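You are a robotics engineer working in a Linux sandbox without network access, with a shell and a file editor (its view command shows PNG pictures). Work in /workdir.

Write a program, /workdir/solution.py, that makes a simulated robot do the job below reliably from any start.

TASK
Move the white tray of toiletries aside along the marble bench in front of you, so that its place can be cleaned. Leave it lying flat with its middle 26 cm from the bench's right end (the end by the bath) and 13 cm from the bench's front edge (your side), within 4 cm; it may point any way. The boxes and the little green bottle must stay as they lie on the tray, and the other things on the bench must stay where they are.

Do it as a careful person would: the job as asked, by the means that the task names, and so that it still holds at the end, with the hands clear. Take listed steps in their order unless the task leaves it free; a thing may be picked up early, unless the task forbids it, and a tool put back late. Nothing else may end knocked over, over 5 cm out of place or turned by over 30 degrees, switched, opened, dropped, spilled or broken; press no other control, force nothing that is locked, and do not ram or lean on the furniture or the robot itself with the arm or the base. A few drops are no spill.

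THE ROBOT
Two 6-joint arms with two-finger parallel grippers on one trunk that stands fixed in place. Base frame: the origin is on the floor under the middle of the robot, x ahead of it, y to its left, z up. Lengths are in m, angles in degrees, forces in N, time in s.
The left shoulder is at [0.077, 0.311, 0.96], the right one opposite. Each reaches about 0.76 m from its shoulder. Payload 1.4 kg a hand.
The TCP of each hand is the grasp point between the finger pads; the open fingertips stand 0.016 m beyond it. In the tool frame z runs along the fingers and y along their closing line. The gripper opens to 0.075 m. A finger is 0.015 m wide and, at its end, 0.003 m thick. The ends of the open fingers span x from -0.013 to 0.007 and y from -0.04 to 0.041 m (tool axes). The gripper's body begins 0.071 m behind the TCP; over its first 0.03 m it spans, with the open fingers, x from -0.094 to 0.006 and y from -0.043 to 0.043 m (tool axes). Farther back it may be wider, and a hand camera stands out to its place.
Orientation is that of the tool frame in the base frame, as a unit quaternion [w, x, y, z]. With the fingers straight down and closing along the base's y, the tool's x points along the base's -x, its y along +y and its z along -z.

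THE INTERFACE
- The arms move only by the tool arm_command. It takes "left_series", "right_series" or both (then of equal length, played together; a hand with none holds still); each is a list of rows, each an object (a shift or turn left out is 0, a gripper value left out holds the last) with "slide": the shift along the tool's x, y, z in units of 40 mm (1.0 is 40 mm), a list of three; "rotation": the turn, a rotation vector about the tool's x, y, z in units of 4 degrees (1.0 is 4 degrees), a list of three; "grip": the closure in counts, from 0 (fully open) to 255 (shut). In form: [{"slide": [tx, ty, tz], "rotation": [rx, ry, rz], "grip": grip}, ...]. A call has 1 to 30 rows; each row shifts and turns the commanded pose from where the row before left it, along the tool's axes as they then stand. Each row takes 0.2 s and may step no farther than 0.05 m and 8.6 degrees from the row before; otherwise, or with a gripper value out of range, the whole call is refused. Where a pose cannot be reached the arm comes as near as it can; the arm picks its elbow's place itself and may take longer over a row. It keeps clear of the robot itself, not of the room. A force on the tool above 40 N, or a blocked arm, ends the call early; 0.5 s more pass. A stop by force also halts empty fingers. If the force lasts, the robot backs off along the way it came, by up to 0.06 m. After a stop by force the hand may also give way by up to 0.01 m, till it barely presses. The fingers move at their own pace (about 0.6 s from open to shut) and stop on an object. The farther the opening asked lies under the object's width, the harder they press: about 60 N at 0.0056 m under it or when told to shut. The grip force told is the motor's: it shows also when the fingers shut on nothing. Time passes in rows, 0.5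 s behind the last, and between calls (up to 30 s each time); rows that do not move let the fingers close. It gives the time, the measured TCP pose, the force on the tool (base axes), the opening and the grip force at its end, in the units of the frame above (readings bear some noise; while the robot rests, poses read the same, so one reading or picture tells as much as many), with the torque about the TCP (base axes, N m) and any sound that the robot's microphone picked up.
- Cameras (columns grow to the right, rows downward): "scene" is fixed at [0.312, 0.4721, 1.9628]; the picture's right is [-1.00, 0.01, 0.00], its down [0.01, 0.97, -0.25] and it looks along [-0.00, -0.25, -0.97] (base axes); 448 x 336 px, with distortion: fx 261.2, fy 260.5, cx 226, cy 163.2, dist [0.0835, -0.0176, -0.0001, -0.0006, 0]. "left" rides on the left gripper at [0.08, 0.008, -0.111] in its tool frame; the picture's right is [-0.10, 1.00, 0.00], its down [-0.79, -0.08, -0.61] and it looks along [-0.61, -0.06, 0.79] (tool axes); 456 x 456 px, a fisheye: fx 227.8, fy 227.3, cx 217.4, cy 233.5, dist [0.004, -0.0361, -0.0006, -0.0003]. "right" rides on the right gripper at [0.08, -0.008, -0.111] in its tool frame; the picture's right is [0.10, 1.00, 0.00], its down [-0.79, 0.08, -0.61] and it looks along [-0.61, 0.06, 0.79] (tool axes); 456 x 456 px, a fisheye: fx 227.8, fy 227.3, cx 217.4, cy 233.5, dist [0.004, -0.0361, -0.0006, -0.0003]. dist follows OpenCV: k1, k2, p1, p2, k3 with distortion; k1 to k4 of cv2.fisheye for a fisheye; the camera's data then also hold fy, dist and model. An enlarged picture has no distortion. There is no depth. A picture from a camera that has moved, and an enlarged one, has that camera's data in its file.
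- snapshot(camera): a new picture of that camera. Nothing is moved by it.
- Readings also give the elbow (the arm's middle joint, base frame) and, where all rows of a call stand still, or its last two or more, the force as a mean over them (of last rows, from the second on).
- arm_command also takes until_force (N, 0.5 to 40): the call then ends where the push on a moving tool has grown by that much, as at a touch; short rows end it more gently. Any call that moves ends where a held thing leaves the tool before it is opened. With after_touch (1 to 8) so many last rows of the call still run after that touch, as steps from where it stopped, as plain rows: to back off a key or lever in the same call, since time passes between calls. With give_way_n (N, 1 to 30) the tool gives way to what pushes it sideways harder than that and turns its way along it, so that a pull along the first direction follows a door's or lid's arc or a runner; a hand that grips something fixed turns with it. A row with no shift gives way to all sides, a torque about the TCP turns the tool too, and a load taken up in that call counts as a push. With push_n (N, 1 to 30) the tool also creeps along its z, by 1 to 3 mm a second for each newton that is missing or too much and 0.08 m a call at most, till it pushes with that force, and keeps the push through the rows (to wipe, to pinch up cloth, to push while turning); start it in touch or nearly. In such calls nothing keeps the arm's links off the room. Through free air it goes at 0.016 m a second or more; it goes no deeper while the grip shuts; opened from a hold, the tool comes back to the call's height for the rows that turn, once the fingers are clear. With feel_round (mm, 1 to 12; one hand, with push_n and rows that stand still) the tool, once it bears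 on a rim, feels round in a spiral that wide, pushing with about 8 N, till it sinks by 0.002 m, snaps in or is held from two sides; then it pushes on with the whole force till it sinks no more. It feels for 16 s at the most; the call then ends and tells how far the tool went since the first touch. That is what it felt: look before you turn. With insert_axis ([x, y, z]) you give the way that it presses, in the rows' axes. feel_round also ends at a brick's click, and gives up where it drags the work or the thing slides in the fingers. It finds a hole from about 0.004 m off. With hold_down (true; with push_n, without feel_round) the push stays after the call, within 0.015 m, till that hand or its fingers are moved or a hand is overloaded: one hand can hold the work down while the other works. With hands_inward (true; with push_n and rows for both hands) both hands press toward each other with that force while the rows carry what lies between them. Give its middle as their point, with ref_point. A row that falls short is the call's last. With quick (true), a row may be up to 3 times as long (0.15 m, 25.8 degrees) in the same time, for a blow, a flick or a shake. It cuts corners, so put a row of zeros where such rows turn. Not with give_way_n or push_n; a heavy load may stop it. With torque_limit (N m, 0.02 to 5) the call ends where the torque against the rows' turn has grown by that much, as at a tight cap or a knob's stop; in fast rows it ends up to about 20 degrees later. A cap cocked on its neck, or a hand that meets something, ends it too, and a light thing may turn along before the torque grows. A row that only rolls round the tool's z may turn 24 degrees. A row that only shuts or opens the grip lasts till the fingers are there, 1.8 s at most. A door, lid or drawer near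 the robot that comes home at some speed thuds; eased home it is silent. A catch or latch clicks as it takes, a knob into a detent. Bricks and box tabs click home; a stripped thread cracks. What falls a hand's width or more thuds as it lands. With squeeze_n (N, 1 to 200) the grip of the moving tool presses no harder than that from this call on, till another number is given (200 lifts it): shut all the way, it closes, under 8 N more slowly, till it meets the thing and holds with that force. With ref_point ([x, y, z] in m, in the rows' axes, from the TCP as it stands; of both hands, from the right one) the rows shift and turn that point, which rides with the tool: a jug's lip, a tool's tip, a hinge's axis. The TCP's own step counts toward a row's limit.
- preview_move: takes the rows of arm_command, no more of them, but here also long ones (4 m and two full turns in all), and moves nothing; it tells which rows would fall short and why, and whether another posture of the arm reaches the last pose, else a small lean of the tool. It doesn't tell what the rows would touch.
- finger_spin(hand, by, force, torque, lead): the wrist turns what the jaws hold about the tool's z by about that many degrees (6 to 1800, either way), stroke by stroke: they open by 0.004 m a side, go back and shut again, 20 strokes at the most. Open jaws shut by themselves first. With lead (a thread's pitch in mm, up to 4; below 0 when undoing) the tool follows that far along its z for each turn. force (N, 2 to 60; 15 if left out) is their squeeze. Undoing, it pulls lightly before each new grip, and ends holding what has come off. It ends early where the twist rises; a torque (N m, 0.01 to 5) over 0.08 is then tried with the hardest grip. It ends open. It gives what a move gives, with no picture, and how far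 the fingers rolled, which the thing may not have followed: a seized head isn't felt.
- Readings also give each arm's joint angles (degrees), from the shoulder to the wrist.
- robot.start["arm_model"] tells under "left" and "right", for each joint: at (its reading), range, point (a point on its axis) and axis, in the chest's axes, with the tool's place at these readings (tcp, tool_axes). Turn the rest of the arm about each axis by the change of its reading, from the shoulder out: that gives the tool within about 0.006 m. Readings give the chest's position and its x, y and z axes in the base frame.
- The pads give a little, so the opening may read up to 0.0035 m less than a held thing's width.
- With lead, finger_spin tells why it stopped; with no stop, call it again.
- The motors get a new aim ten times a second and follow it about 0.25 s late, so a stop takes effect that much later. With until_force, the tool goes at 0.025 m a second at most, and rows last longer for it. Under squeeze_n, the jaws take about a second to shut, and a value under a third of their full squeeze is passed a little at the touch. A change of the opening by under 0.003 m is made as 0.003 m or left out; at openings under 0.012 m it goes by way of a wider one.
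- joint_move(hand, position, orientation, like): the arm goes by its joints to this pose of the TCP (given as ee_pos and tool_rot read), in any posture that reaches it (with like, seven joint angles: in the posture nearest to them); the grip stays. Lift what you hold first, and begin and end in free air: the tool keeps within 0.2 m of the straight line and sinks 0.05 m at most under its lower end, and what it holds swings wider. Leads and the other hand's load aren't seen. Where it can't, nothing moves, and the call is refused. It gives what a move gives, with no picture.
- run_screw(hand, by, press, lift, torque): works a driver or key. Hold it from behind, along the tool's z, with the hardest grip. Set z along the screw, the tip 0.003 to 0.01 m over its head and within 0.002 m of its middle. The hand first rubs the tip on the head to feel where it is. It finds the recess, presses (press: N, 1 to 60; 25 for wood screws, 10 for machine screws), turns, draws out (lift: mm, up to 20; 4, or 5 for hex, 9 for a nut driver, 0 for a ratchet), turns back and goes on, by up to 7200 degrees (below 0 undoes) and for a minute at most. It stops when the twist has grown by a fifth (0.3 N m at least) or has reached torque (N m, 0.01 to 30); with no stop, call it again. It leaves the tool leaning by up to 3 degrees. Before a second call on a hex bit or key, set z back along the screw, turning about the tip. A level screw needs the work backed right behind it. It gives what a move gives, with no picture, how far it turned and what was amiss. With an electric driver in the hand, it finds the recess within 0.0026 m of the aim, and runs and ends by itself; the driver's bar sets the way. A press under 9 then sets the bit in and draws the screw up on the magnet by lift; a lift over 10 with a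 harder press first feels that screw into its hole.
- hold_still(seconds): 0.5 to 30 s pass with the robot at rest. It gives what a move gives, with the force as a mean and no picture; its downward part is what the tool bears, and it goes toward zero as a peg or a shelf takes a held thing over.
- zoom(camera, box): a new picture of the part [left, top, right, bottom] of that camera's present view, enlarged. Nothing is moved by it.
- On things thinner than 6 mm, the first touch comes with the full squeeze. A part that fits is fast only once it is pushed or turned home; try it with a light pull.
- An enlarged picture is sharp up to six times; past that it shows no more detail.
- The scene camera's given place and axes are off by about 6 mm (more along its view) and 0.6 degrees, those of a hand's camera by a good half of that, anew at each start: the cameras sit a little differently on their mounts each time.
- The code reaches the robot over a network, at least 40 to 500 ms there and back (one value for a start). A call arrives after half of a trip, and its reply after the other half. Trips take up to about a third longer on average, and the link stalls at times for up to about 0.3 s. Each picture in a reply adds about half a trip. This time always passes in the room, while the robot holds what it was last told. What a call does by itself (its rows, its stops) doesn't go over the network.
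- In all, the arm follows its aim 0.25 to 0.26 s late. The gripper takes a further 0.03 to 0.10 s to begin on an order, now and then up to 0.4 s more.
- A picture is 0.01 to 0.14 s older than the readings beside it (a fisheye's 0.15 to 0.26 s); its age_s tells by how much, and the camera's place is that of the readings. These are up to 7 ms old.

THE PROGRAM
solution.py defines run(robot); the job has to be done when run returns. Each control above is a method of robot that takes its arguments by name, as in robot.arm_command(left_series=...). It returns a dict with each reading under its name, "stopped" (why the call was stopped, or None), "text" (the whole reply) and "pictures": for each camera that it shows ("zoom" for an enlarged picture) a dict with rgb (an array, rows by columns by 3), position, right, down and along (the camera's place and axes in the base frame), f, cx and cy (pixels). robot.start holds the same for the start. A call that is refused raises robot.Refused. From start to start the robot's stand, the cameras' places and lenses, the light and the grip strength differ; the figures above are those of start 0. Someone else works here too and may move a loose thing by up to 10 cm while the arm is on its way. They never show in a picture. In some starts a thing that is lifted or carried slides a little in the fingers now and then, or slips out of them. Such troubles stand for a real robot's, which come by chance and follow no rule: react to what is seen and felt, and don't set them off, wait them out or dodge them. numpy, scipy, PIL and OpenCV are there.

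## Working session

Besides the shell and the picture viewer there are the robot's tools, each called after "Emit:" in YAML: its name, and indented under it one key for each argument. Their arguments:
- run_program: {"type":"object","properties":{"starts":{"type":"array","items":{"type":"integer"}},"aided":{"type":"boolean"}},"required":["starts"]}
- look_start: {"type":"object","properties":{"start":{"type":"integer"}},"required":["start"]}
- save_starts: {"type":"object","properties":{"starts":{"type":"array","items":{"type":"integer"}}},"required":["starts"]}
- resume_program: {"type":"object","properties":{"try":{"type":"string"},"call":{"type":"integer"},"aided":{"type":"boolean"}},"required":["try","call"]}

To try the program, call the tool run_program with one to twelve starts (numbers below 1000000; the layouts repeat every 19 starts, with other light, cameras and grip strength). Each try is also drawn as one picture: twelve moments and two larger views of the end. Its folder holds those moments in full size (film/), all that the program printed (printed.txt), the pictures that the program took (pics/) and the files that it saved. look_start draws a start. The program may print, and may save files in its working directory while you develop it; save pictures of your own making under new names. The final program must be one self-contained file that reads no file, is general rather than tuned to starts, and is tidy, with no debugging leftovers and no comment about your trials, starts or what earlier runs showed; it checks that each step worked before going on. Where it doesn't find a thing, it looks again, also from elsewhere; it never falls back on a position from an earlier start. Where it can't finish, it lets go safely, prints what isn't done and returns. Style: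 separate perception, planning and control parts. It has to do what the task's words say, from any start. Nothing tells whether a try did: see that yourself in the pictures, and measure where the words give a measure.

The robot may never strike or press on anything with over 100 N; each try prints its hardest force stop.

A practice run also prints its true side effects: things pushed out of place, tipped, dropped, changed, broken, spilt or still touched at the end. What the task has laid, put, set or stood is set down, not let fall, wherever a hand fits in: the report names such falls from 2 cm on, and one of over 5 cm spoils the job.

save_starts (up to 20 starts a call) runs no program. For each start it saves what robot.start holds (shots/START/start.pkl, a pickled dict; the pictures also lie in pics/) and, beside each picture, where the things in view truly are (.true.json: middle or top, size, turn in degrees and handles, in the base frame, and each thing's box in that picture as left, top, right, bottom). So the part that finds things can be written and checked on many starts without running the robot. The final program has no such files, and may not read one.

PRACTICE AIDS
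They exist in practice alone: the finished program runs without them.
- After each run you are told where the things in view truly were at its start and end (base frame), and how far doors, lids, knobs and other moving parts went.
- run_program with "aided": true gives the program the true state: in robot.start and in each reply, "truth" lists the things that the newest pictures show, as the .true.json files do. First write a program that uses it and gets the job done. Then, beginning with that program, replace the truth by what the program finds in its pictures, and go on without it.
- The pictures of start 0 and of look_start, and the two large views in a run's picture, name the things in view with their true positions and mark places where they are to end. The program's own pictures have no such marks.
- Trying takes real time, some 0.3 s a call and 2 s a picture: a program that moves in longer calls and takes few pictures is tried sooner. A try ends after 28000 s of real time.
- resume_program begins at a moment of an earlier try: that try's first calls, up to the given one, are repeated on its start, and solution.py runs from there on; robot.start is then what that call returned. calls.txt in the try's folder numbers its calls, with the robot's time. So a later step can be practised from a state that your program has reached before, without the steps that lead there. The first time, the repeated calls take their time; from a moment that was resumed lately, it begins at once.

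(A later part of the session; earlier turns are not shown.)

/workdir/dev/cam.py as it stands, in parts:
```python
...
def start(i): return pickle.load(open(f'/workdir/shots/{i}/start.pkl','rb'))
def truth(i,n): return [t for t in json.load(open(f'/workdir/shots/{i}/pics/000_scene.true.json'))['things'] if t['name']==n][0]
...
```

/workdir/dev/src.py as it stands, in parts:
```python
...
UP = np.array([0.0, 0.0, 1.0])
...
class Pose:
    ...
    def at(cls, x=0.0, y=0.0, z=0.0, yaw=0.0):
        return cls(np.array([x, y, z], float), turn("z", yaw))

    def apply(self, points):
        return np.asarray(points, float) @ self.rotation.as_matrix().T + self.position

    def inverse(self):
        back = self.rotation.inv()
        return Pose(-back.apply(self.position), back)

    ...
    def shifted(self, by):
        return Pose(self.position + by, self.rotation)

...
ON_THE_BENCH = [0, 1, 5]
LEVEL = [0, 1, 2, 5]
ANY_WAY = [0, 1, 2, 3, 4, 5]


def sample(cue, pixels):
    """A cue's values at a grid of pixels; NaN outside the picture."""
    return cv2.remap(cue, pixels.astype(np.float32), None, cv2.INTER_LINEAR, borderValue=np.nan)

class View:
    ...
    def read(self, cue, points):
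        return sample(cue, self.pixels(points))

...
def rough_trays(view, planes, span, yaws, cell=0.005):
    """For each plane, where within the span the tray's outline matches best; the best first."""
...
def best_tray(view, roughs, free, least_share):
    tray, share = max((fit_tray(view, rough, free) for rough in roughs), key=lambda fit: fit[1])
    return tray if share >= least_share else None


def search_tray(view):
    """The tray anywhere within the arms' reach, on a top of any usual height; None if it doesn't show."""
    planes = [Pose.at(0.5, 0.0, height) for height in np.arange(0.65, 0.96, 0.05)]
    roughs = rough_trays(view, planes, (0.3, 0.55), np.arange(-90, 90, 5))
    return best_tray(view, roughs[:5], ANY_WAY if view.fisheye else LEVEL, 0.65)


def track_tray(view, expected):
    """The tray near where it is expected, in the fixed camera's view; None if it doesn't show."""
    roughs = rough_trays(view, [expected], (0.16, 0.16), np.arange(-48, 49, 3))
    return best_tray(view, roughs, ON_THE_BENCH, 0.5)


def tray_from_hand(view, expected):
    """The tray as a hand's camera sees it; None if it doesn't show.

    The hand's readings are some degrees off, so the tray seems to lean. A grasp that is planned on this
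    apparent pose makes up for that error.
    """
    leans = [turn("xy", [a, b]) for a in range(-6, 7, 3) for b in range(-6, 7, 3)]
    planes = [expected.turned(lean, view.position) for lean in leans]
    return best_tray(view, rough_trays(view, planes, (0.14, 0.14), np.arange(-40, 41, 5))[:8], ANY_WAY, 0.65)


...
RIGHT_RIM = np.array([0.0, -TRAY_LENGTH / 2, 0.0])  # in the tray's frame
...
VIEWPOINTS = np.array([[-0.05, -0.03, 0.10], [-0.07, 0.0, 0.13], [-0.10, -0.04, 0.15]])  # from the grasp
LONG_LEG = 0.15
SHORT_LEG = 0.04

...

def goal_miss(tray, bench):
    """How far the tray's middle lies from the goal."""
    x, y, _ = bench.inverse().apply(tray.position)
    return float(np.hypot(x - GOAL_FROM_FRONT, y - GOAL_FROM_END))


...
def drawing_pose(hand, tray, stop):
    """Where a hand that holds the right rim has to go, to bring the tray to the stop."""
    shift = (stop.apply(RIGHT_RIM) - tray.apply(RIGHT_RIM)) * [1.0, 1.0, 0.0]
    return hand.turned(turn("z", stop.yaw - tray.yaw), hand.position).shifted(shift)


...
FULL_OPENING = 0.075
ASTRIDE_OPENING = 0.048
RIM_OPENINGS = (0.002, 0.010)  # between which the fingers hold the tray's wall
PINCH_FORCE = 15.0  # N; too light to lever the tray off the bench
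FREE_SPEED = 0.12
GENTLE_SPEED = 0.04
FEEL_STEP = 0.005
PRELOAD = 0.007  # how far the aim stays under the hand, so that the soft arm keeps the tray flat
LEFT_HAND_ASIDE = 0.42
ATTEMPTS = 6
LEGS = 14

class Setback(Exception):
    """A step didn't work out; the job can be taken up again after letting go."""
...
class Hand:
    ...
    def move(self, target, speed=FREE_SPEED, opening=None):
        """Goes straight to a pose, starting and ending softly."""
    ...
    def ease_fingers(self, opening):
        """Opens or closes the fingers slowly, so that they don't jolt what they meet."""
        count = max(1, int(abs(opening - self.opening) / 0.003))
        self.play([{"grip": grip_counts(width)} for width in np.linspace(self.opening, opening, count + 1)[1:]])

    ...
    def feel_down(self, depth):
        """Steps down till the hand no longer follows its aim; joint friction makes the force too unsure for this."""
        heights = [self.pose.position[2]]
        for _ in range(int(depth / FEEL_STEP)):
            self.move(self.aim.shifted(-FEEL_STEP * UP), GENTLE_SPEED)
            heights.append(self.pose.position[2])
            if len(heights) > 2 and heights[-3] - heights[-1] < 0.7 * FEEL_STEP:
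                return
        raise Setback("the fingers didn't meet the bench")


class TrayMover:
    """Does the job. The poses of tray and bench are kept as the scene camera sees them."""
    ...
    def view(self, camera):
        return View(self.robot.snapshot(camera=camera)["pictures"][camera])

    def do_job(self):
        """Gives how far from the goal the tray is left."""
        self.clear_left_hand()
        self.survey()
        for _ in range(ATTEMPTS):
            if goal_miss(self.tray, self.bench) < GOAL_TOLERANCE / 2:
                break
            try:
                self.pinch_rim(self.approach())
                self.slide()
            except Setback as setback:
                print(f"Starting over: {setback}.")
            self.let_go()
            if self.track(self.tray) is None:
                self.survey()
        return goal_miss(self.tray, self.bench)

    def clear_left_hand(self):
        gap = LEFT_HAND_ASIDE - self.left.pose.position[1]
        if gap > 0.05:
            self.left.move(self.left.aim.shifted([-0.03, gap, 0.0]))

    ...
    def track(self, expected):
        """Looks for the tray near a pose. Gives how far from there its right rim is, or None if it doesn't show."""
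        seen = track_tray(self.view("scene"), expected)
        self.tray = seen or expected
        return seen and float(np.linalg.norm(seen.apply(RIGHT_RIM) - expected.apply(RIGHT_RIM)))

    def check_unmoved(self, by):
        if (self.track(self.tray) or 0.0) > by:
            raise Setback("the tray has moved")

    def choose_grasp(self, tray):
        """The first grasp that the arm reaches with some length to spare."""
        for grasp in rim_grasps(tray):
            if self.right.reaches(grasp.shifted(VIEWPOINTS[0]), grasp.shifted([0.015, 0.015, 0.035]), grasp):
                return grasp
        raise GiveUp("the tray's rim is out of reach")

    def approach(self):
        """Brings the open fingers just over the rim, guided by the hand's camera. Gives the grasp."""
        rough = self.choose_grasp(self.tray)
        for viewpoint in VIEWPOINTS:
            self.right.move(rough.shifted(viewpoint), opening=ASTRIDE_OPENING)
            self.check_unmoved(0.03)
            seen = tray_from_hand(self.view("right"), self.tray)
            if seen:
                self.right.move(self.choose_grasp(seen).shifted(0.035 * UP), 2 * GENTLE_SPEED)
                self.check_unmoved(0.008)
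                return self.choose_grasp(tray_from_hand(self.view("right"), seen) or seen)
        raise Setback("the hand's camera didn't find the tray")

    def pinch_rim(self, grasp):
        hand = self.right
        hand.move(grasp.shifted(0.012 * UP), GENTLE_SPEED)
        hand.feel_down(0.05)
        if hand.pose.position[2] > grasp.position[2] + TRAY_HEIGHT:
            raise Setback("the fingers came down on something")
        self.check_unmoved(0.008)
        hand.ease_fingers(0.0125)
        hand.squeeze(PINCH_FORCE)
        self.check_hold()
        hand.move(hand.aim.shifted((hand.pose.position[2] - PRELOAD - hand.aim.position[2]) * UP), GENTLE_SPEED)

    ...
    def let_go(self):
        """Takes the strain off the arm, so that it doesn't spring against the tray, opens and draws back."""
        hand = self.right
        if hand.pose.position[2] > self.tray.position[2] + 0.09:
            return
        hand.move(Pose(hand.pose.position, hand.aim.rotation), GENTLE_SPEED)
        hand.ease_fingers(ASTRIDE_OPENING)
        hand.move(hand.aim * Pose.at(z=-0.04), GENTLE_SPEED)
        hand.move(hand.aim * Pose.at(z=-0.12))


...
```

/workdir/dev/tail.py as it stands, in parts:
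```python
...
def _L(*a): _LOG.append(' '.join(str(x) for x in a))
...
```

View /workdir/dev/o.png

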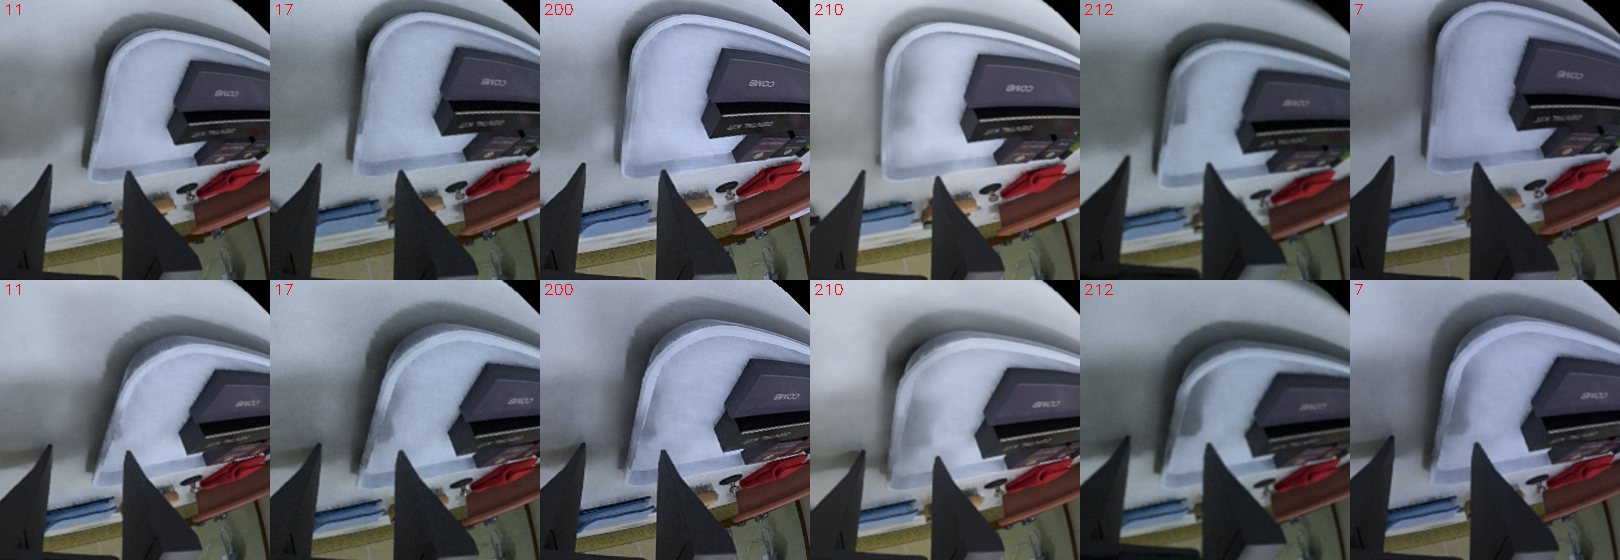

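```bash
cd /workdir && python3 - <<'EOF'
s=open('dev/src.py').read()
old=s[s.index('    def approach(self):'):s.index('    def pinch_rim(self, grasp):')]
new='''    def sight_tray(self):
        """Takes the hand's camera to where it sees the whole tray. Gives the tray as it appears from there."""
        rough = self.choose_grasp(self.tray)
        for viewpoint in VIEWPOINTS:
            self.right.move(rough.shifted(viewpoint), opening=ASTRIDE_OPENING)
            self.check_unmoved(0.03)
            seen = tray_from_hand(self.view("right"), self.tray, WHOLE_RIM)
            if seen:
                return seen
        raise Setback("the hand's camera didn't find the tray")

    def approach(self):
        """Brings the open fingers just over the rim and looks once more from there. Gives the grasp."""
        seen = self.sight_tray()
        self.right.move(self.choose_grasp(seen).shifted(HOVER * UP), 2 * GENTLE_SPEED)
        self.check_unmoved(0.008)
        close = tray_from_hand(self.view("right"), seen, PART_OF_RIM)
        return self.choose_grasp(close if close and rim_gap(close, seen) < 0.02 else seen)

'''
s=s.replace(old,new)
s=s.replace('''ANY_WAY = [0, 1, 2, 3, 4, 5]
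''','''ANY_WAY = [0, 1, 2, 3, 4, 5]

# The share of the rim that has to fit: in a free view, and where a hand or the boxes hide some of it.
WHOLE_RIM = 0.65
PART_OF_RIM = 0.5
''')
s=s.replace("ANY_WAY if view.fisheye else LEVEL, 0.65)","ANY_WAY if view.fisheye else LEVEL, WHOLE_RIM)")
s=s.replace("return best_tray(view, roughs, ON_THE_BENCH, 0.5)","return best_tray(view, roughs, ON_THE_BENCH, PART_OF_RIM)")
s=s.replace('''def tray_from_hand(view, expected):''','''def tray_from_hand(view, expected, least_share):''')
s=s.replace('''    The hand's readings are some degrees off, so the tray seems to lean. A grasp that is planned on this
    apparent pose makes up for that error.
''','''    The hand's readings are some degrees off, so the tray seems to lean. A grasp that is planned on this
    apparent pose makes up for that error, the better the nearer the hand is to it.
''')
s=s.replace('''    return best_tray(view, rough_trays(view, planes, (0.14, 0.14), np.arange(-40, 41, 5))[:8], ANY_WAY, 0.65)''','''    roughs = rough_trays(view, planes, (0.14, 0.14), np.arange(-40, 41, 5))
    return best_tray(view, roughs[:8], ANY_WAY, least_share)''')
s=s.replace('''LONG_LEG = 0.15
''','''HOVER = 0.035  # over the grasp, where the fingertips clear the rim and the boxes
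LONG_LEG = 0.15
''')
s=s.replace("grasp.shifted([0.015, 0.015, 0.035])","grasp.shifted([0.015, 0.015, HOVER])")
s=s.replace('''def goal_miss(tray, bench):''','''def rim_gap(tray, other):
    """How far apart two poses put the right rim."""
    return float(np.linalg.norm(tray.apply(RIGHT_RIM) - other.apply(RIGHT_RIM)))


def goal_miss(tray, bench):''')
s=s.replace("return seen and float(np.linalg.norm(seen.apply(RIGHT_RIM) - expected.apply(RIGHT_RIM)))","return seen and rim_gap(seen, expected)")
s=s.replace("ATTEMPTS = 6\n","ATTEMPTS = (0.0, 0.0, -0.008, 0.008, -0.004, 0.004)  # how far left of the planned grasp each one aims\n")
s=s.replace("for _ in range(ATTEMPTS):","for aside in ATTEMPTS:")
s=s.replace("self.pinch_rim(self.approach())","self.pinch_rim(self.approach().shifted([0.0, aside, 0.0]))")
open('dev/src.py','w').write(s)
EOF
cat > dev/tail3.py <<'EOF'

# ---- harness: displace the tray with the robot, then run the job from a stale position
SHIFTS={0:(0.0,0.10,0),1:(0.03,0.095,-6),2:(-0.04,0.09,10),3:(0.075,-0.05,0),4:(-0.02,-0.09,-18),5:(-0.02,0.03,20)}
_dj=TrayMover.do_job
def _d(self):
    case=KEY[int(round(self.robot.start['right_ee_pos'][0]*1e4))]
    dx,dy,dyaw=SHIFTS[case]
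    home=self.right.aim
    self.clear_left_hand(); self.survey(); old=self.tray
    self.pinch_rim(self.approach())
    want=Pose.at(*(old.position+[dx,dy,0]),old.yaw+dyaw)
    if dx>0.05:
        mid=Pose.at(*(old.position+[0.01,dy,0]),old.yaw)
        self.right.move(drawing_pose(self.right.aim,self.tray,mid),GENTLE_SPEED); self.track(mid)
    try:
      for _ in range(3):
        self.right.move(drawing_pose(self.right.aim,self.tray,want),GENTLE_SPEED); self.track(want)
    except Setback as e: _L('prep',e)
    self.let_go(); self.right.move(home); self.view('scene')
    _L('===== displaced',SHIFTS[case])
    first=[True]; sv=self.survey
    def survey():
        if first: first.pop(); self.tray=old
        else: sv()
    self.survey=survey; self.left.aim=Pose(np.array([self.left.aim.position[0],0.42,1]),self.left.aim.rotation); self.clear_left_hand=lambda:None
    return _dj(self)
TrayMover.do_job=_d
EOF
python3 - <<'EOF'
import sys; sys.path.insert(0,'/workdir/dev')
import cam
for i in range(19): print(i,int(round(cam.start(i)['right_ee_pos'][0]*1e4)),cam.truth(i,'amenity tray')['centre'][:2],end=' | ')
EOF
```

```text
0 3044 [0.47, 0.15] | 1 3345 [0.47, 0.1] | 2 3074 [0.52, 0.15] | 3 3097 [0.47, 0.15] | 4 2935 [0.47, 0.1] | 5 3098 [0.52, 0.15] | 6 3157 [0.47, 0.15] | 7 2961 [0.47, 0.1] | 8 3100 [0.52, 0.15] | 9 3386 [0.47, 0.1] | 10 3034 [0.52, 0.15] | 11 2988 [0.47, 0.1] | 12 2569 [0.52, 0.15] | 13 3049 [0.52, 0.15] | 14 2575 [0.52, 0.15] | 15 3041 [0.52, 0.15] | 16 3188 [0.52, 0.15] | 17 2517 [0.52, 0.15] | 18 2647 [0.52, 0.15] | 
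```

```bash
cd /workdir && echo "KEY={3074:0,3098:1,3100:2,3034:3,2961:4,3049:5}" > dev/key.py && cat dev/src.py dev/tail.py dev/key.py dev/tail3.py > solution.py && python3 -c "import solution"
```

```text
(no output)
```

Emit:
run_program:
  starts: [2,5,8,10,7,13]
  aided: true

```text
start 2: the program ran to its end; ended at 112 s after 72 calls; force stops 0; side effects: none; picture: runs/014_start2/film.png
truly, at the start (base frame, m): amenity tray middle [0.52, 0.15, 0.808], turned -90.0 degrees; front strip top [0.528, 0.172, 0.8], turned -90.0 degrees; comb box flap middle [0.462, 0.26, 0.806], turned to 62.0 degrees (shut 0.0, open 88.0); comb box middle [0.47, 0.161, 0.808], turned -86.0 degrees; shampoo miniature middle [0.565, 0.266, 0.813], turned -90.0 degrees; dental kit box middle [0.508, 0.169, 0.813], turned -86.0 degrees; lid middle [0.587, 0.266, 0.813], turned -90.0 degrees; empty soap box middle [0.687, -0.125, 0.808], turned -87.0 degrees; empty soap box flap middle [0.685, -0.092, 0.804], turned to 62.0 degrees (shut 0.0, open 88.0); soap box middle [0.57, 0.226, 0.811], turned -95.0 degrees; shower cap box middle [0.571, 0.17, 0.811], turned -95.0 degrees
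truly, at the end (base frame, m): amenity tray middle [0.531, -0.13, 0.808], turned -91.0 degrees; front strip top [0.528, 0.172, 0.8], turned -90.0 degrees; comb box middle [0.481, -0.118, 0.808], turned -87.0 degrees; dental kit box middle [0.519, -0.111, 0.813], turned -86.0 degrees; shower cap box middle [0.582, -0.11, 0.811], turned -96.0 degrees; comb box flap middle [0.475, -0.018, 0.806], turned to 62.1 degrees (shut 0.0, open 88.0); soap box middle [0.582, -0.053, 0.811], turned -95.0 degrees; dental kit box flap middle [0.513, -0.015, 0.813], turned to 0.0 degrees (shut 0.0, open 88.0); empty soap box middle [0.687, -0.125, 0.808], turned -87.0 degrees; soap box flap middle [0.584, -0.027, 0.811], turned to 0.0 degrees (shut 0.0, open 88.0); tumbler middle [0.745, -0.23, 0.846], turned -90.0 degrees; toilet roll on the holder middle [0.523, -0.27, 0.604], turned -90.0 degrees; shampoo miniature middle [0.577, -0.012, 0.814], turned -93.0 degrees; empty soap box flap middle [0.685, -0.092, 0.804], turned to 62.0 degrees (shut 0.0, open 88.0); lid middle [0.6, -0.014, 0.813], turned -93.0 degrees; measuring jug middle [0.776, -0.33, 0.873], turned 180.0 degrees
truly, parts that move: comb box flap turns from 0 (shut) to 88 (open) degrees: 62 at the start, 62 to 62.1 on the way, 62.1 at the end; empty soap box flap turns from 0 (shut) to 88 (open) degrees: 62 at the start, 62 to 62 on the way, 62 at the end; shower cap box flap turns from 0 (shut) to 88 (open) degrees: 0 at the start, 0 to 0 on the way, 0 at the end; soap box flap turns from 0 (shut) to 88 (open) degrees: 0 at the start, 0 to 0 on the way, 0 at the end; dental kit box flap turns from 0 (shut) to 88 (open) degrees: 0 at the start, 0 to 0 on the way, 0 at the end
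Starting over: the tray has moved.
Done: the tray's middle lies 0.3 cm from its place.

start 5: the program ran to its end; ended at 86 s after 67 calls; force stops 0; side effects: none; picture: runs/014_start5/film.png
truly, at the start (base frame, m): amenity tray middle [0.52, 0.15, 0.808], turned -90.0 degrees; front strip top [0.528, 0.172, 0.8], turned -90.0 degrees; comb box flap middle [0.462, 0.26, 0.806], turned to 62.0 degrees (shut 0.0, open 88.0); comb box middle [0.47, 0.161, 0.808], turned -86.0 degrees; dental kit box middle [0.508, 0.169, 0.813], turned -86.0 degrees; shampoo miniature middle [0.565, 0.266, 0.813], turned -90.0 degrees; empty soap box middle [0.687, -0.125, 0.808], turned -87.0 degrees; empty soap box flap middle [0.685, -0.092, 0.804], turned to 62.0 degrees (shut 0.0, open 88.0); lid middle [0.587, 0.266, 0.813], turned -90.0 degrees; shower cap box middle [0.571, 0.17, 0.811], turned -95.0 degrees; soap box middle [0.57, 0.226, 0.811], turned -95.0 degrees
truly, at the end (base frame, m): amenity tray middle [0.533, -0.137, 0.808], turned -90.0 degrees; front strip top [0.528, 0.172, 0.8], turned -90.0 degrees; comb box middle [0.483, -0.126, 0.808], turned -86.0 degrees; dental kit box middle [0.521, -0.118, 0.813], turned -86.0 degrees; shower cap box middle [0.584, -0.118, 0.811], turned -95.0 degrees; comb box flap middle [0.476, -0.026, 0.806], turned to 62.1 degrees (shut 0.0, open 88.0); soap box middle [0.583, -0.062, 0.811], turned -95.0 degrees; soap box flap middle [0.585, -0.035, 0.811], turned to 0.0 degrees (shut 0.0, open 88.0); toilet roll on the holder middle [0.523, -0.27, 0.604], turned -90.0 degrees; shampoo miniature middle [0.578, -0.018, 0.814], turned -95.0 degrees; empty soap box middle [0.687, -0.125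, 0.808], turned -87.0 degrees; tumbler middle [0.745, -0.23, 0.846], turned -90.0 degrees; lid middle [0.6, -0.02, 0.813], turned -95.0 degrees; empty soap box flap middle [0.685, -0.092, 0.804], turned to 62.0 degrees (shut 0.0, open 88.0); measuring jug middle [0.776, -0.33, 0.873], turned 180.0 degrees; shower cap box middle [0.755, -0.115, 0.808], turned -94.0 degrees
truly, parts that move: comb box flap turns from 0 (shut) to 88 (open) degrees: 62 at the start, 62 to 62.1 on the way, 62.1 at the end; empty soap box flap turns from 0 (shut) to 88 (open) degrees: 62 at the start, 62 to 62 on the way, 62 at the end; shower cap box flap turns from 0 (shut) to 88 (open) degrees: 0 at the start, 0 to 0 on the way, 0 at the end; soap box flap turns from 0 (shut) to 88 (open) degrees: 0 at the start, 0 to 0 on the way, 0 at the end
Starting over: the tray has moved.
Done: the tray's middle lies 0.5 cm from its place.

start 8: the program ran to its end; ended at 93 s after 65 calls; force stops 0; side effects: none; picture: runs/014_start8/film.png
truly, at the start (base frame, m): amenity tray middle [0.52, 0.15, 0.808], turned -90.0 degrees; front strip top [0.528, 0.172, 0.8], turned -90.0 degrees; comb box middle [0.47, 0.161, 0.808], turned -86.0 degrees; dental kit box middle [0.508, 0.169, 0.813], turned -86.0 degrees; shower cap box middle [0.571, 0.17, 0.811], turned -95.0 degrees; soap box middle [0.57, 0.226, 0.811], turned -95.0 degrees; shampoo miniature middle [0.565, 0.266, 0.813], turned -90.0 degrees; lid middle [0.587, 0.266, 0.813], turned -90.0 degrees; empty soap box middle [0.687, -0.125, 0.808], turned -87.0 degrees; empty soap box flap middle [0.685, -0.092, 0.804], turned to 62.0 degrees (shut 0.0, open 88.0)
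truly, at the end (base frame, m): amenity tray middle [0.533, -0.132, 0.808], turned -90.0 degrees; front strip top [0.528, 0.172, 0.8], turned -90.0 degrees; comb box middle [0.482, -0.121, 0.808], turned -86.0 degrees; dental kit box middle [0.52, -0.113, 0.813], turned -86.0 degrees; shower cap box middle [0.583, -0.112, 0.811], turned -95.0 degrees; soap box middle [0.582, -0.055, 0.811], turned -95.0 degrees; empty soap box middle [0.687, -0.125, 0.808], turned -87.0 degrees; tumbler middle [0.745, -0.23, 0.846], turned -90.0 degrees; shampoo miniature middle [0.577, -0.015, 0.814], turned -93.0 degrees; empty soap box flap middle [0.685, -0.092, 0.804], turned to 62.0 degrees (shut 0.0, open 88.0); lid middle [0.6, -0.016, 0.813], turned -93.0 degrees; toilet roll on the holder middle [0.523, -0.27, 0.604], turned -90.0 degrees; measuring jug middle [0.776, -0.33, 0.873], turned 180.0 degrees; shower cap box middle [0.755, -0.115, 0.808], turned -94.0 degrees; soap wrapper middle [0.784, -0.169, 0.807], its own corners [[0.755, -0.145, 0.8], [0.754, -0.193, 0.8], [0.814, -0.194, 0.8], [0.815, -0.146, 0.8]], 70% lying open; shower cap box flap middle [0.757, -0.088, 0.808], turned to 0.0 degrees (shut 0.0, open 88.0)
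truly, parts that move: empty soap box flap turns from 0 (shut) to 88 (open) degrees: 62 at the start, 62 to 62 on the way, 62 at the end; shower cap box flap turns from 0 (shut) to 88 (open) degrees: 0 at the start, 0 to 0 on the way, 0 at the end; comb box flap turns from 0 (shut) to 88 (open) degrees: 62 at the start, 62 to 62 on the way, 62 at the end
Starting over: the tray has moved.
Done: the tray's middle lies 0.3 cm from its place.

start 10: the program ran to its end; ended at 85 s after 68 calls; force stops 0; side effects: none; picture: runs/014_start10/film.png
truly, at the start (base frame, m): amenity tray middle [0.52, 0.15, 0.808], turned -90.0 degrees; front strip top [0.528, 0.172, 0.8], turned -90.0 degrees; comb box flap middle [0.462, 0.26, 0.806], turned to 62.0 degrees (shut 0.0, open 88.0); comb box middle [0.47, 0.161, 0.808], turned -86.0 degrees; shampoo miniature middle [0.565, 0.266, 0.813], turned -90.0 degrees; dental kit box middle [0.508, 0.169, 0.813], turned -86.0 degrees; lid middle [0.587, 0.266, 0.813], turned -90.0 degrees; empty soap box middle [0.687, -0.125, 0.808], turned -87.0 degrees; empty soap box flap middle [0.685, -0.092, 0.804], turned to 62.0 degrees (shut 0.0, open 88.0); soap box middle [0.57, 0.226, 0.811], turned -95.0 degrees; shower cap box middle [0.571, 0.17, 0.811], turned -95.0 degrees
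truly, at the end (base frame, m): amenity tray middle [0.525, -0.133, 0.808], turned -90.0 degrees; front strip top [0.528, 0.172, 0.8], turned -90.0 degrees; comb box middle [0.475, -0.123, 0.808], turned -85.0 degrees; dental kit box middle [0.513, -0.114, 0.813], turned -85.0 degrees; shower cap box middle [0.575, -0.113, 0.811], turned -95.0 degrees; soap box middle [0.574, -0.056, 0.811], turned -94.0 degrees; tumbler middle [0.745, -0.23, 0.846], turned -90.0 degrees; comb box flap middle [0.467, -0.023, 0.806], turned to 62.1 degrees (shut 0.0, open 88.0); empty soap box middle [0.687, -0.125, 0.808], turned -87.0 degrees; measuring jug middle [0.776, -0.33, 0.873], turned 180.0 degrees; shampoo miniature middle [0.569, -0.016, 0.814], turned -92.0 degrees; empty soap box flap middle [0.685, -0.092, 0.804], turned to 62.0 degrees (shut 0.0, open 88.0); toilet roll on the holder middle [0.523, -0.27, 0.604], turned -90.0 degrees; lid middle [0.591, -0.017, 0.813], turned -92.0 degrees; shower cap box middle [0.755, -0.115, 0.808], turned -94.0 degrees; soap wrapper middle [0.784, -0.169, 0.807], its own corners [[0.755, -0.145, 0.8], [0.754, -0.193, 0.8], [0.814, -0.194, 0.8], [0.815, -0.146, 0.8]], 70% lying open
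truly, parts that move: comb box flap turns from 0 (shut) to 88 (open) degrees: 62 at the start, 62 to 62.1 on the way, 62.1 at the end; empty soap box flap turns from 0 (shut) to 88 (open) degrees: 62 at the start, 62 to 62 on the way, 62 at the end; shower cap box flap turns from 0 (shut) to 88 (open) degrees: 0 at the start, 0 to 0 on the way, 0 at the end; soap box flap turns from 0 (shut) to 88 (open) degrees: 0 at the start, 0 to 0 on the way, 0 at the end
Starting over: the tray has moved.
Done: the tray's middle lies 0.8 cm from its place.

start 7: the program ran to its end; ended at 78 s after 64 calls; force stops 0; side effects: none; picture: runs/014_start7/film.png
truly, at the start (base frame, m): amenity tray middle [0.47, 0.1, 0.808], turned -90.0 degrees; front strip top [0.478, 0.122, 0.8], turned -90.0 degrees; comb box flap middle [0.412, 0.21, 0.806], turned to 62.0 degrees (shut 0.0, open 88.0); dental kit box flap middle [0.45, 0.214, 0.813], turned to 0.0 degrees (shut 0.0, open 88.0); comb box middle [0.42, 0.111, 0.808], turned -86.0 degrees; dental kit box middle [0.458, 0.119, 0.813], turned -86.0 degrees; shampoo miniature middle [0.515, 0.217, 0.813], turned -90.0 degrees; empty soap box middle [0.637, -0.175, 0.808], turned -87.0 degrees; empty soap box flap middle [0.635, -0.142, 0.804], turned to 62.0 degrees (shut 0.0, open 88.0); lid middle [0.537, 0.216, 0.813], turned -90.0 degrees; shower cap box middle [0.521, 0.12, 0.811], turned -95.0 degrees; soap box middle [0.52, 0.176, 0.811], turned -95.0 degrees; tumbler middle [0.695, -0.28, 0.846], turned -90.0 degrees; shower cap box middle [0.705, -0.165, 0.808], turned -94.0 degrees; toilet roll on the holder middle [0.473, -0.32, 0.604], turned -90.0 degrees; shower cap box flap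 middle [0.707, -0.138, 0.808], turned to 0.0 degrees (shut 0.0, open 88.0)
truly, at the end (base frame, m): amenity tray middle [0.484, -0.181, 0.808], turned -88.0 degrees; front strip top [0.478, 0.122, 0.8], turned -90.0 degrees; comb box middle [0.433, -0.171, 0.808], turned -84.0 degrees; dental kit box middle [0.47, -0.162, 0.813], turned -84.0 degrees; shower cap box middle [0.533, -0.158, 0.811], turned -93.0 degrees; shower cap box flap middle [0.535, -0.132, 0.811], turned to 0.0 degrees (shut 0.0, open 88.0); soap box middle [0.53, -0.102, 0.811], turned -93.0 degrees; comb box flap middle [0.422, -0.072, 0.806], turned to 62.1 degrees (shut 0.0, open 88.0); dental kit box flap middle [0.46, -0.067, 0.813], turned to 0.0 degrees (shut 0.0, open 88.0); tumbler middle [0.695, -0.28, 0.846], turned -90.0 degrees; empty soap box middle [0.637, -0.175, 0.808], turned -87.0 degrees; toilet roll on the holder middle [0.473, -0.32, 0.604], turned -90.0 degrees; shampoo miniature middle [0.524, -0.063, 0.813], turned -90.0 degrees; empty soap box flap middle [0.635, -0.142, 0.804], turned to 62.0 degrees (shut 0.0, open 88.0); lid middle [0.547, -0.063, 0.813], turned -90.0 degrees; measuring jug middle [0.726, -0.38, 0.873], turned 180.0 degrees
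truly, parts that move: comb box flap turns from 0 (shut) to 88 (open) degrees: 62 at the start, 62 to 62.1 on the way, 62.1 at the end; dental kit box flap turns from 0 (shut) to 88 (open) degrees: 0 at the start, 0 to 0 on the way, 0 at the end; empty soap box flap turns from 0 (shut) to 88 (open) degrees: 62 at the start, 62 to 62 on the way, 62 at the end; shower cap box flap turns from 0 (shut) to 88 (open) degrees: 0 at the start, 0 to 0 on the way, 0 at the end
Starting over: the tray has moved.
Done: the tray's middle lies 0.1 cm from its place.

start 13: the program ran to its end; ended at 100 s after 67 calls; force stops 0; side effects: none; picture: runs/014_start13/film.png
truly, at the start (base frame, m): amenity tray middle [0.52, 0.15, 0.808], turned -90.0 degrees; front strip top [0.528, 0.172, 0.8], turned -90.0 degrees; comb box middle [0.47, 0.161, 0.808], turned -86.0 degrees; shampoo miniature middle [0.565, 0.266, 0.813], turned -90.0 degrees; dental kit box middle [0.508, 0.169, 0.813], turned -86.0 degrees; empty soap box middle [0.687, -0.125, 0.808], turned -87.0 degrees; lid middle [0.587, 0.266, 0.813], turned -90.0 degrees; empty soap box flap middle [0.685, -0.092, 0.804], turned to 62.0 degrees (shut 0.0, open 88.0); soap box middle [0.57, 0.226, 0.811], turned -95.0 degrees; shower cap box middle [0.571, 0.17, 0.811], turned -95.0 degrees
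truly, at the end (base frame, m): amenity tray middle [0.531, -0.134, 0.808], turned -91.0 degrees; front strip top [0.528, 0.172, 0.8], turned -90.0 degrees; comb box middle [0.48, -0.122, 0.808], turned -87.0 degrees; dental kit box middle [0.518, -0.115, 0.813], turned -87.0 degrees; shower cap box middle [0.582, -0.115, 0.811], turned -97.0 degrees; soap box middle [0.582, -0.058, 0.811], turned -96.0 degrees; tumbler middle [0.745, -0.23, 0.846], turned -90.0 degrees; empty soap box middle [0.687, -0.125, 0.808], turned -87.0 degrees; shampoo miniature middle [0.578, -0.017, 0.814], turned -93.0 degrees; empty soap box flap middle [0.685, -0.092, 0.804], turned to 62.0 degrees (shut 0.0, open 88.0); toilet roll on the holder middle [0.523, -0.27, 0.604], turned -90.0 degrees; measuring jug middle [0.776, -0.33, 0.873], turned 180.0 degrees; lid middle [0.6, -0.018, 0.813], turned -93.0 degrees; shower cap box middle [0.755, -0.115, 0.808], turned -94.0 degrees; soap wrapper middle [0.784, -0.169, 0.807], its own corners [[0.755, -0.145, 0.8], [0.754, -0.193, 0.8], [0.814, -0.194, 0.8], [0.815, -0.146, 0.8]], 70% lying open; shower cap box flap middle [0.757, -0.088, 0.808], turned to 0.0 degrees (shut 0.0, open 88.0)
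truly, parts that move: empty soap box flap turns from 0 (shut) to 88 (open) degrees: 62 at the start, 62 to 62 on the way, 62 at the end; shower cap box flap turns from 0 (shut) to 88 (open) degrees: 0 at the start, 0 to 0 on the way, 0 at the end; comb box flap turns from 0 (shut) to 88 (open) degrees: 62 at the start, 62 to 62 on the way, 62 at the end
Starting over: the tray has moved.
Done: the tray's middle lies 0.3 cm from its place.
```

```bash
cd /workdir && for s in 2 5 8 10 7 13; do echo == $s; awk '/=====/{f=1} f' runs/014_start$s/dev.txt | grep -E "true|see|=====" | python3 -c "
import sys,re
out=[];last=None
for l in sys.stdin:
    n=re.findall(r'-?\d+\.?\d*',l)
    if '====' in l: out.append(l.strip())
    elif 'true' in l:
        t='(%s %s %s top%s b%s)'%(n[0],n[1],n[3],n[5],n[7])
        if t!=last: out.append(t)
        last=t
    else: out.append(('h' if 'hand' in l else 's')+n[-1])
print(' '.join(out))"; done; awk '/=====/{f=1} f' runs/014_start5/dev.txt | grep " pos " | cut -c1-110
```

```text
== 2
===== displaced (0.0, 0.1, 0) (0.524 0.254 0.0 top0.816 b116.) s0.98 s0.98 s0.98 h0.85 s0.89 h0.63 s0.87 (0.526 0.121 1.0 top0.816 b116.2) s0.86 (0.532 -0.029 0.0 top0.816 b118.) s0.84 (0.531 -0.13 -1.0 top0.816 b118.8) s0.79 s0.90
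== 5
== 8
===== displaced (-0.04, 0.09, 10) (0.482 0.244 10.0 top0.816 b116.) s0.60 s0.70 s0.68 h0.78 s0.56 h0.59 s0.56 (0.513 0.224 3.0 top0.816 b116.8) s0.89 (0.543 0.071 -2.0 top0.816 b114.6) s0.85 (0.537 -0.083 -1.0 top0.816 b115.8) s0.84 (0.533 -0.13 -1.0 top0.816 b116.8) s0.77 (0.533 -0.132 0.0 top0.816 b117.) s0.90
== 10
== 7
===== displaced (-0.02, -0.09, -18) (0.449 0.009 -18.0 top0.816 b116.7) s0.68 s0.67 s0.81 h0.81 s0.71 h0.56 s0.70 (0.482 -0.02 0.0 top0.816 b117.) s0.92 (0.477 -0.159 1.0 top0.817 b117.3) s0.93 (0.484 -0.181 2.0 top0.817 b116.5) s0.91 (0.484 -0.181 2.0 top0.816 b116.5) s1.00
== 13
===== displaced (-0.02, 0.03, 20) (0.5 0.181 20.0 top0.816 b116.8) s0.87 s0.86 s0.89 h0.91 s0.78 h0.65 s0.78 (0.516 0.158 3.0 top0.816 b117.8) s0.85 (0.536 0.009 -3.0 top0.816 b117.5) s0.81 (0.531 -0.133 -1.0 top0.816 b117.8) s0.85 (0.531 -0.134 -1.0 top0.816 b117.8) s0.87
44.9 r 10 pos [470.8 -25.6 929.2] lag [ 1.  -1.4  6.4] yaw 0.4 w 48.0 0.1 F [-1.3, -0.9, 1.4]
47.4 r 6 pos [469.1  75.7 927.1] lag [-0.3  0.5  4.3] yaw -6.2 w 48.0 0.1 F [-4.8, -5.0, -0.8]
52.1 r 8 pos [524.2 103.4 853.9] lag [0.8 2.6 6.9] yaw -7.3 w 48.0 0.0 F [-5.5, -4.5, -1.1]
56.4 r 5 pos [511.  100.1 819.4] lag [ 2.5 -2.4 -5.2] yaw -8.3 w 48.0 0.2 F [6.5, 6.4, 0.5]
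57.4 r 2 pos [510.7 100.6 819.2] lag [ 2.2 -1.9 -0.4] yaw -8.4 w 48.2 0.4 F [3.7, 3.8, 1.7]
58.4 r 2 pos [510.7 100.5 818.9] lag [ 2.2 -2.   4.3] yaw -8.4 w 48.2 0.5 F [4.7, 4.2, 2.1]
61.6 r 11 pos [509.6 101.5 815.3] lag [ 1.1 -1.   0.7] yaw -8.5 w 12.1 0.1 F [-2.6, -3.2, 2.4]
63.3 r 2 pos [509.7 104.  816.9] lag [1.2 1.5 2.3] yaw -8.5 w 4.4 18.2 F [-1.1, -1.3, 0.2]
64.3 r 2 pos [510.  103.9 816. ] lag [1.5 1.4 6.1] yaw -8.5 w 4.4 18.2 F [1.9, 0.4, 1.2]
68.9 r 20 pos [507.2 -35.4 814.3] lag [ 3.5 12.8  4.4] yaw -2.9 w 4.4 16.3 F [3.3, 4.7, -0.5]
73.8 r 20 pos [ 504.7 -186.1  814.5] lag [ 4.5 12.1  4.6] yaw -2.9 w 4.4 17.0 F [3.8, 1.9, 0.5]
77.3 r 13 pos [ 504.  -279.3  814.6] lag [ 6.1 13.   4.7] yaw -3.6 w 4.4 17.1 F [1.0, 2.8, 0.2]
78.8 r 3 pos [ 504.  -276.3  814.8] lag [0.  3.  0.2] yaw -3.8 w 4.6 18.3 F [-0.6, -0.3, 0.0]
82.5 r 14 pos [ 503.2 -266.9  817.9] lag [-0.8 12.4  3.3] yaw -2.9 w 47.5 0.0 F [-2.6, 1.0, 0.5]
84.5 r 7 pos [ 481.3 -282.7  843.8] lag [ 2.2  3.6 -1.3] yaw -4.0 w 47.7 0.1 F [3.6, 1.2, -1.6]
86.3 r 6 pos [ 404.9 -306.7  935.3] lag [ 0.3  0.6 -1.5] yaw -4.2 w 47.7 0.0 F [4.7, 0.6, 0.4]Traceback (most recent call last):
  File "<string>", line 8, in <module>
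    t='(%s %s %s top%s b%s)'%(n[0],n[1],n[3],n[5],n[7])
                                                  ~^^^
IndexError: list index out of range
Traceback (most recent call last):
  File "<string>", line 8, in <module>
    t='(%s %s %s top%s b%s)'%(n[0],n[1],n[3],n[5],n[7])
                                                  ~^^^
IndexError: list index out of range
```

```bash
cd /workdir && python3 - <<'EOF'
s=open('dev/src.py').read()
old=s[s.index('        seen = self.sight_tray()'):s.index('    def pinch_rim(self, grasp):')]
new='''        seen = self.sight_tray()
        grasp = self.choose_grasp(seen)
        self.right.move(grasp.shifted(HOVER * UP), 2 * GENTLE_SPEED)
        self.check_unmoved(0.008)
        close = tray_from_hand(self.view("right"), seen, PART_OF_RIM)
        return close * seen.inverse() * grasp if close and rim_gap(close, seen) < 0.02 else grasp

'''
s=s.replace(old,new)
s=s.replace('''            if len(heights) > 2 and heights[-3] - heights[-1] < 0.7 * FEEL_STEP:
                return
''','''            stalled = len(heights) > 2 and heights[-3] - heights[-1] < 0.7 * FEEL_STEP
            if stalled and heights[-1] - self.aim.position[2] > FRICTION_LAG:
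                return
''')
s=s.replace('''FEEL_STEP = 0.005
''','''FEEL_STEP = 0.005
FRICTION_LAG = 0.012  # how far the joints' friction alone may hold the hand back
''')
s=s.replace('''ASTRIDE_OPENING = 0.048
''','''ASTRIDE_OPENING = 0.048
RELEASE_OPENING = 0.03
''')
s=s.replace("hand.ease_fingers(ASTRIDE_OPENING)","hand.ease_fingers(RELEASE_OPENING)")
open('dev/src.py','w').write(s)
EOF
cat dev/e1.py; python3 - <<'EOF'
import sys,re,glob; sys.path.insert(0,'/workdir/dev')
from src import *
def nums(s): return [float(x) for x in re.findall(r'-?\d+\.?\d*',s)]
G=[]
for f in glob.glob('/workdir/runs/01[012]_*/dev.txt'):
    L=open(f).read().split('\n'); h=[i for i,l in enumerate(L) if 'see hand' in l][-1]; s=[l for l in L[:h] if 'see scene' in l][-1]
    P=[Pose(np.array(n[:3])/1000,Rotation.from_rotvec(n[3:6],degrees=True)) for n in (nums(L[h]),nums(s))]
    d=P[0].apply(RIGHT_RIM)-P[1].apply(RIGHT_RIM); G.append([np.hypot(*d[:2]),d[2],P[1].position[2]-0.8])
print(np.round(np.array(G).T*1000))
EOF
```

```text
import sys,time,pickle; sys.path.insert(0,'dev')
from cam import start,truth; import src; from src import *
np.set_printoptions(precision=0,suppress=True,linewidth=200)
L=[]
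cp=src.clear_peak
def spy(p,s,l):
    near=np.abs(p-p[s.argmax()])<0.03; L.append('%.2f/%.2f'%(s.max(),s[~near].max())); return cp(p,s,l)
src.clear_peak=spy
bt=src.best_tray
def spy2(v,r,f,l):
    L.append('%.2f'%max(fit_tray(v,x,f)[1] for x in r)); return bt(v,r,f,l)
src.best_tray=spy2
for i in map(int,sys.argv[1:]):
    s=start(i); c=np.array(truth(i,'amenity tray')['centre'])-[0,0,0.008]; L.clear()
    v=View(s['pictures']['scene']); p=search_tray(v)
    if p is None: print(i,'NO TRAY',L); continue
    b=find_bench([v],p)
    print(i,(p.position-c)*1000,'bench',None if b is None else (b.inverse().apply(p.position)[:2]-[0.12,0.54])*1000,*L)
[[ 19.   3.  11.  16.  15.  10.   6.  10.   9.  19.  15.   8.   4.  11.
    5.  15.  16.  16.   9.  21.  23.  11.  10.   9.]
 [-14.   7.   3. -28.   6.  21. -30.   9.   1.  22.  -7.   1.  15.  12.
   -8.  -3.  -2. -27. -21. -12.   5.   4. -21.  -7.]
 [ 13.  -5.   3.  29.   0.   1.  17.  -6.  11. -10.  11.  -4. -14.  -5.
    2.  13.  -6.  17.  22.   5. -13.  -0.  12.   3.]]
```

Emit:
save_starts:
  starts: [300,301,302,303,304,305,306,307,308,309,310,311,312,313,314,315,316,317,318,319]

```text
shots/300: start.pkl, pics/000_scene.true.json, pics/000_right.true.json, pics/000_left.true.json
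shots/301: start.pkl, pics/000_scene.true.json, pics/000_right.true.json, pics/000_left.true.json
shots/302: start.pkl, pics/000_scene.true.json, pics/000_right.true.json, pics/000_left.true.json
shots/303: start.pkl, pics/000_scene.true.json, pics/000_right.true.json, pics/000_left.true.json
shots/304: start.pkl, pics/000_scene.true.json, pics/000_right.true.json, pics/000_left.true.json
shots/305: start.pkl, pics/000_scene.true.json, pics/000_right.true.json, pics/000_left.true.json
shots/306: start.pkl, pics/000_scene.true.json, pics/000_right.true.json, pics/000_left.true.json
shots/307: start.pkl, pics/000_scene.true.json, pics/000_right.true.json, pics/000_left.true.json
shots/308: start.pkl, pics/000_scene.true.json, pics/000_right.true.json, pics/000_left.true.json
shots/309: start.pkl, pics/000_scene.true.json, pics/000_right.true.json, pics/000_left.true.json
shots/310: start.pkl, pics/000_scene.true.json, pics/000_right.true.json, pics/000_left.true.json
shots/311: start.pkl, pics/000_scene.true.json, pics/000_right.true.json, pics/000_left.true.json
shots/312: start.pkl, pics/000_scene.true.json, pics/000_right.true.json, pics/000_left.true.json
shots/313: start.pkl, pics/000_scene.true.json, pics/000_right.true.json, pics/000_left.true.json
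shots/314: start.pkl, pics/000_scene.true.json, pics/000_right.true.json, pics/000_left.true.json
shots/315: start.pkl, pics/000_scene.true.json, pics/000_right.true.json, pics/000_left.true.json
shots/316: start.pkl, pics/000_scene.true.json, pics/000_right.true.json, pics/000_left.true.json
shots/317: start.pkl, pics/000_scene.true.json, pics/000_right.true.json, pics/000_left.true.json
shots/318: start.pkl, pics/000_scene.true.json, pics/000_right.true.json, pics/000_left.true.json
shots/319: start.pkl, pics/000_scene.true.json, pics/000_right.true.json, pics/000_left.true.json
```

Emit:
save_starts:
  starts: [320,321,322,323,324,325,326,327,328,329,330,331,332,333,334,335,336,337,338,339]

```text
shots/320: start.pkl, pics/000_scene.true.json, pics/000_right.true.json, pics/000_left.true.json
shots/321: start.pkl, pics/000_scene.true.json, pics/000_right.true.json, pics/000_left.true.json
shots/322: start.pkl, pics/000_scene.true.json, pics/000_right.true.json, pics/000_left.true.json
shots/323: start.pkl, pics/000_scene.true.json, pics/000_right.true.json, pics/000_left.true.json
shots/324: start.pkl, pics/000_scene.true.json, pics/000_right.true.json, pics/000_left.true.json
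shots/325: start.pkl, pics/000_scene.true.json, pics/000_right.true.json, pics/000_left.true.json
shots/326: start.pkl, pics/000_scene.true.json, pics/000_right.true.json, pics/000_left.true.json
shots/327: start.pkl, pics/000_scene.true.json, pics/000_right.true.json, pics/000_left.true.json
shots/328: start.pkl, pics/000_scene.true.json, pics/000_right.true.json, pics/000_left.true.json
shots/329: start.pkl, pics/000_scene.true.json, pics/000_right.true.json, pics/000_left.true.json
shots/330: start.pkl, pics/000_scene.true.json, pics/000_right.true.json, pics/000_left.true.json
shots/331: start.pkl, pics/000_scene.true.json, pics/000_right.true.json, pics/000_left.true.json
shots/332: start.pkl, pics/000_scene.true.json, pics/000_right.true.json, pics/000_left.true.json
shots/333: start.pkl, pics/000_scene.true.json, pics/000_right.true.json, pics/000_left.true.json
shots/334: start.pkl, pics/000_scene.true.json, pics/000_right.true.json, pics/000_left.true.json
shots/335: start.pkl, pics/000_scene.true.json, pics/000_right.true.json, pics/000_left.true.json
shots/336: start.pkl, pics/000_scene.true.json, pics/000_right.true.json, pics/000_left.true.json
shots/337: start.pkl, pics/000_scene.true.json, pics/000_right.true.json, pics/000_left.true.json
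shots/338: start.pkl, pics/000_scene.true.json, pics/000_right.true.json, pics/000_left.true.json
shots/339: start.pkl, pics/000_scene.true.json, pics/000_right.true.json, pics/000_left.true.json
```

Emit:
save_starts:
  starts: [340,341,342,343,344,345,346,347,348,349,350,351,352,353,354,355,356,357,358,359]

```text
shots/340: start.pkl, pics/000_scene.true.json, pics/000_right.true.json, pics/000_left.true.json
shots/341: start.pkl, pics/000_scene.true.json, pics/000_right.true.json, pics/000_left.true.json
shots/342: start.pkl, pics/000_scene.true.json, pics/000_right.true.json, pics/000_left.true.json
shots/343: start.pkl, pics/000_scene.true.json, pics/000_right.true.json, pics/000_left.true.json
shots/344: start.pkl, pics/000_scene.true.json, pics/000_right.true.json, pics/000_left.true.json
shots/345: start.pkl, pics/000_scene.true.json, pics/000_right.true.json, pics/000_left.true.json
shots/346: start.pkl, pics/000_scene.true.json, pics/000_right.true.json, pics/000_left.true.json
shots/347: start.pkl, pics/000_scene.true.json, pics/000_right.true.json, pics/000_left.true.json
shots/348: start.pkl, pics/000_scene.true.json, pics/000_right.true.json, pics/000_left.true.json
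shots/349: start.pkl, pics/000_scene.true.json, pics/000_right.true.json, pics/000_left.true.json
shots/350: start.pkl, pics/000_scene.true.json, pics/000_right.true.json, pics/000_left.true.json
shots/351: start.pkl, pics/000_scene.true.json, pics/000_right.true.json, pics/000_left.true.json
shots/352: start.pkl, pics/000_scene.true.json, pics/000_right.true.json, pics/000_left.true.json
shots/353: start.pkl, pics/000_scene.true.json, pics/000_right.true.json, pics/000_left.true.json
shots/354: start.pkl, pics/000_scene.true.json, pics/000_right.true.json, pics/000_left.true.json
shots/355: start.pkl, pics/000_scene.true.json, pics/000_right.true.json, pics/000_left.true.json
shots/356: start.pkl, pics/000_scene.true.json, pics/000_right.true.json, pics/000_left.true.json
shots/357: start.pkl, pics/000_scene.true.json, pics/000_right.true.json, pics/000_left.true.json
shots/358: start.pkl, pics/000_scene.true.json, pics/000_right.true.json, pics/000_left.true.json
shots/359: start.pkl, pics/000_scene.true.json, pics/000_right.true.json, pics/000_left.true.json
```

Emit:
save_starts:
  starts: [360,361,362,363,364,365,366,367,368,369,370,371,372,373,374,375,376,377,378,379]

```text
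shots/360: start.pkl, pics/000_scene.true.json, pics/000_right.true.json, pics/000_left.true.json
shots/361: start.pkl, pics/000_scene.true.json, pics/000_right.true.json, pics/000_left.true.json
shots/362: start.pkl, pics/000_scene.true.json, pics/000_right.true.json, pics/000_left.true.json
shots/363: start.pkl, pics/000_scene.true.json, pics/000_right.true.json, pics/000_left.true.json
shots/364: start.pkl, pics/000_scene.true.json, pics/000_right.true.json, pics/000_left.true.json
shots/365: start.pkl, pics/000_scene.true.json, pics/000_right.true.json, pics/000_left.true.json
shots/366: start.pkl, pics/000_scene.true.json, pics/000_right.true.json, pics/000_left.true.json
shots/367: start.pkl, pics/000_scene.true.json, pics/000_right.true.json, pics/000_left.true.json
shots/368: start.pkl, pics/000_scene.true.json, pics/000_right.true.json, pics/000_left.true.json
shots/369: start.pkl, pics/000_scene.true.json, pics/000_right.true.json, pics/000_left.true.json
shots/370: start.pkl, pics/000_scene.true.json, pics/000_right.true.json, pics/000_left.true.json
shots/371: start.pkl, pics/000_scene.true.json, pics/000_right.true.json, pics/000_left.true.json
shots/372: start.pkl, pics/000_scene.true.json, pics/000_right.true.json, pics/000_left.true.json
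shots/373: start.pkl, pics/000_scene.true.json, pics/000_right.true.json, pics/000_left.true.json
shots/374: start.pkl, pics/000_scene.true.json, pics/000_right.true.json, pics/000_left.true.json
shots/375: start.pkl, pics/000_scene.true.json, pics/000_right.true.json, pics/000_left.true.json
shots/376: start.pkl, pics/000_scene.true.json, pics/000_right.true.json, pics/000_left.true.json
shots/377: start.pkl, pics/000_scene.true.json, pics/000_right.true.json, pics/000_left.true.json
shots/378: start.pkl, pics/000_scene.true.json, pics/000_right.true.json, pics/000_left.true.json
shots/379: start.pkl, pics/000_scene.true.json, pics/000_right.true.json, pics/000_left.true.json
```

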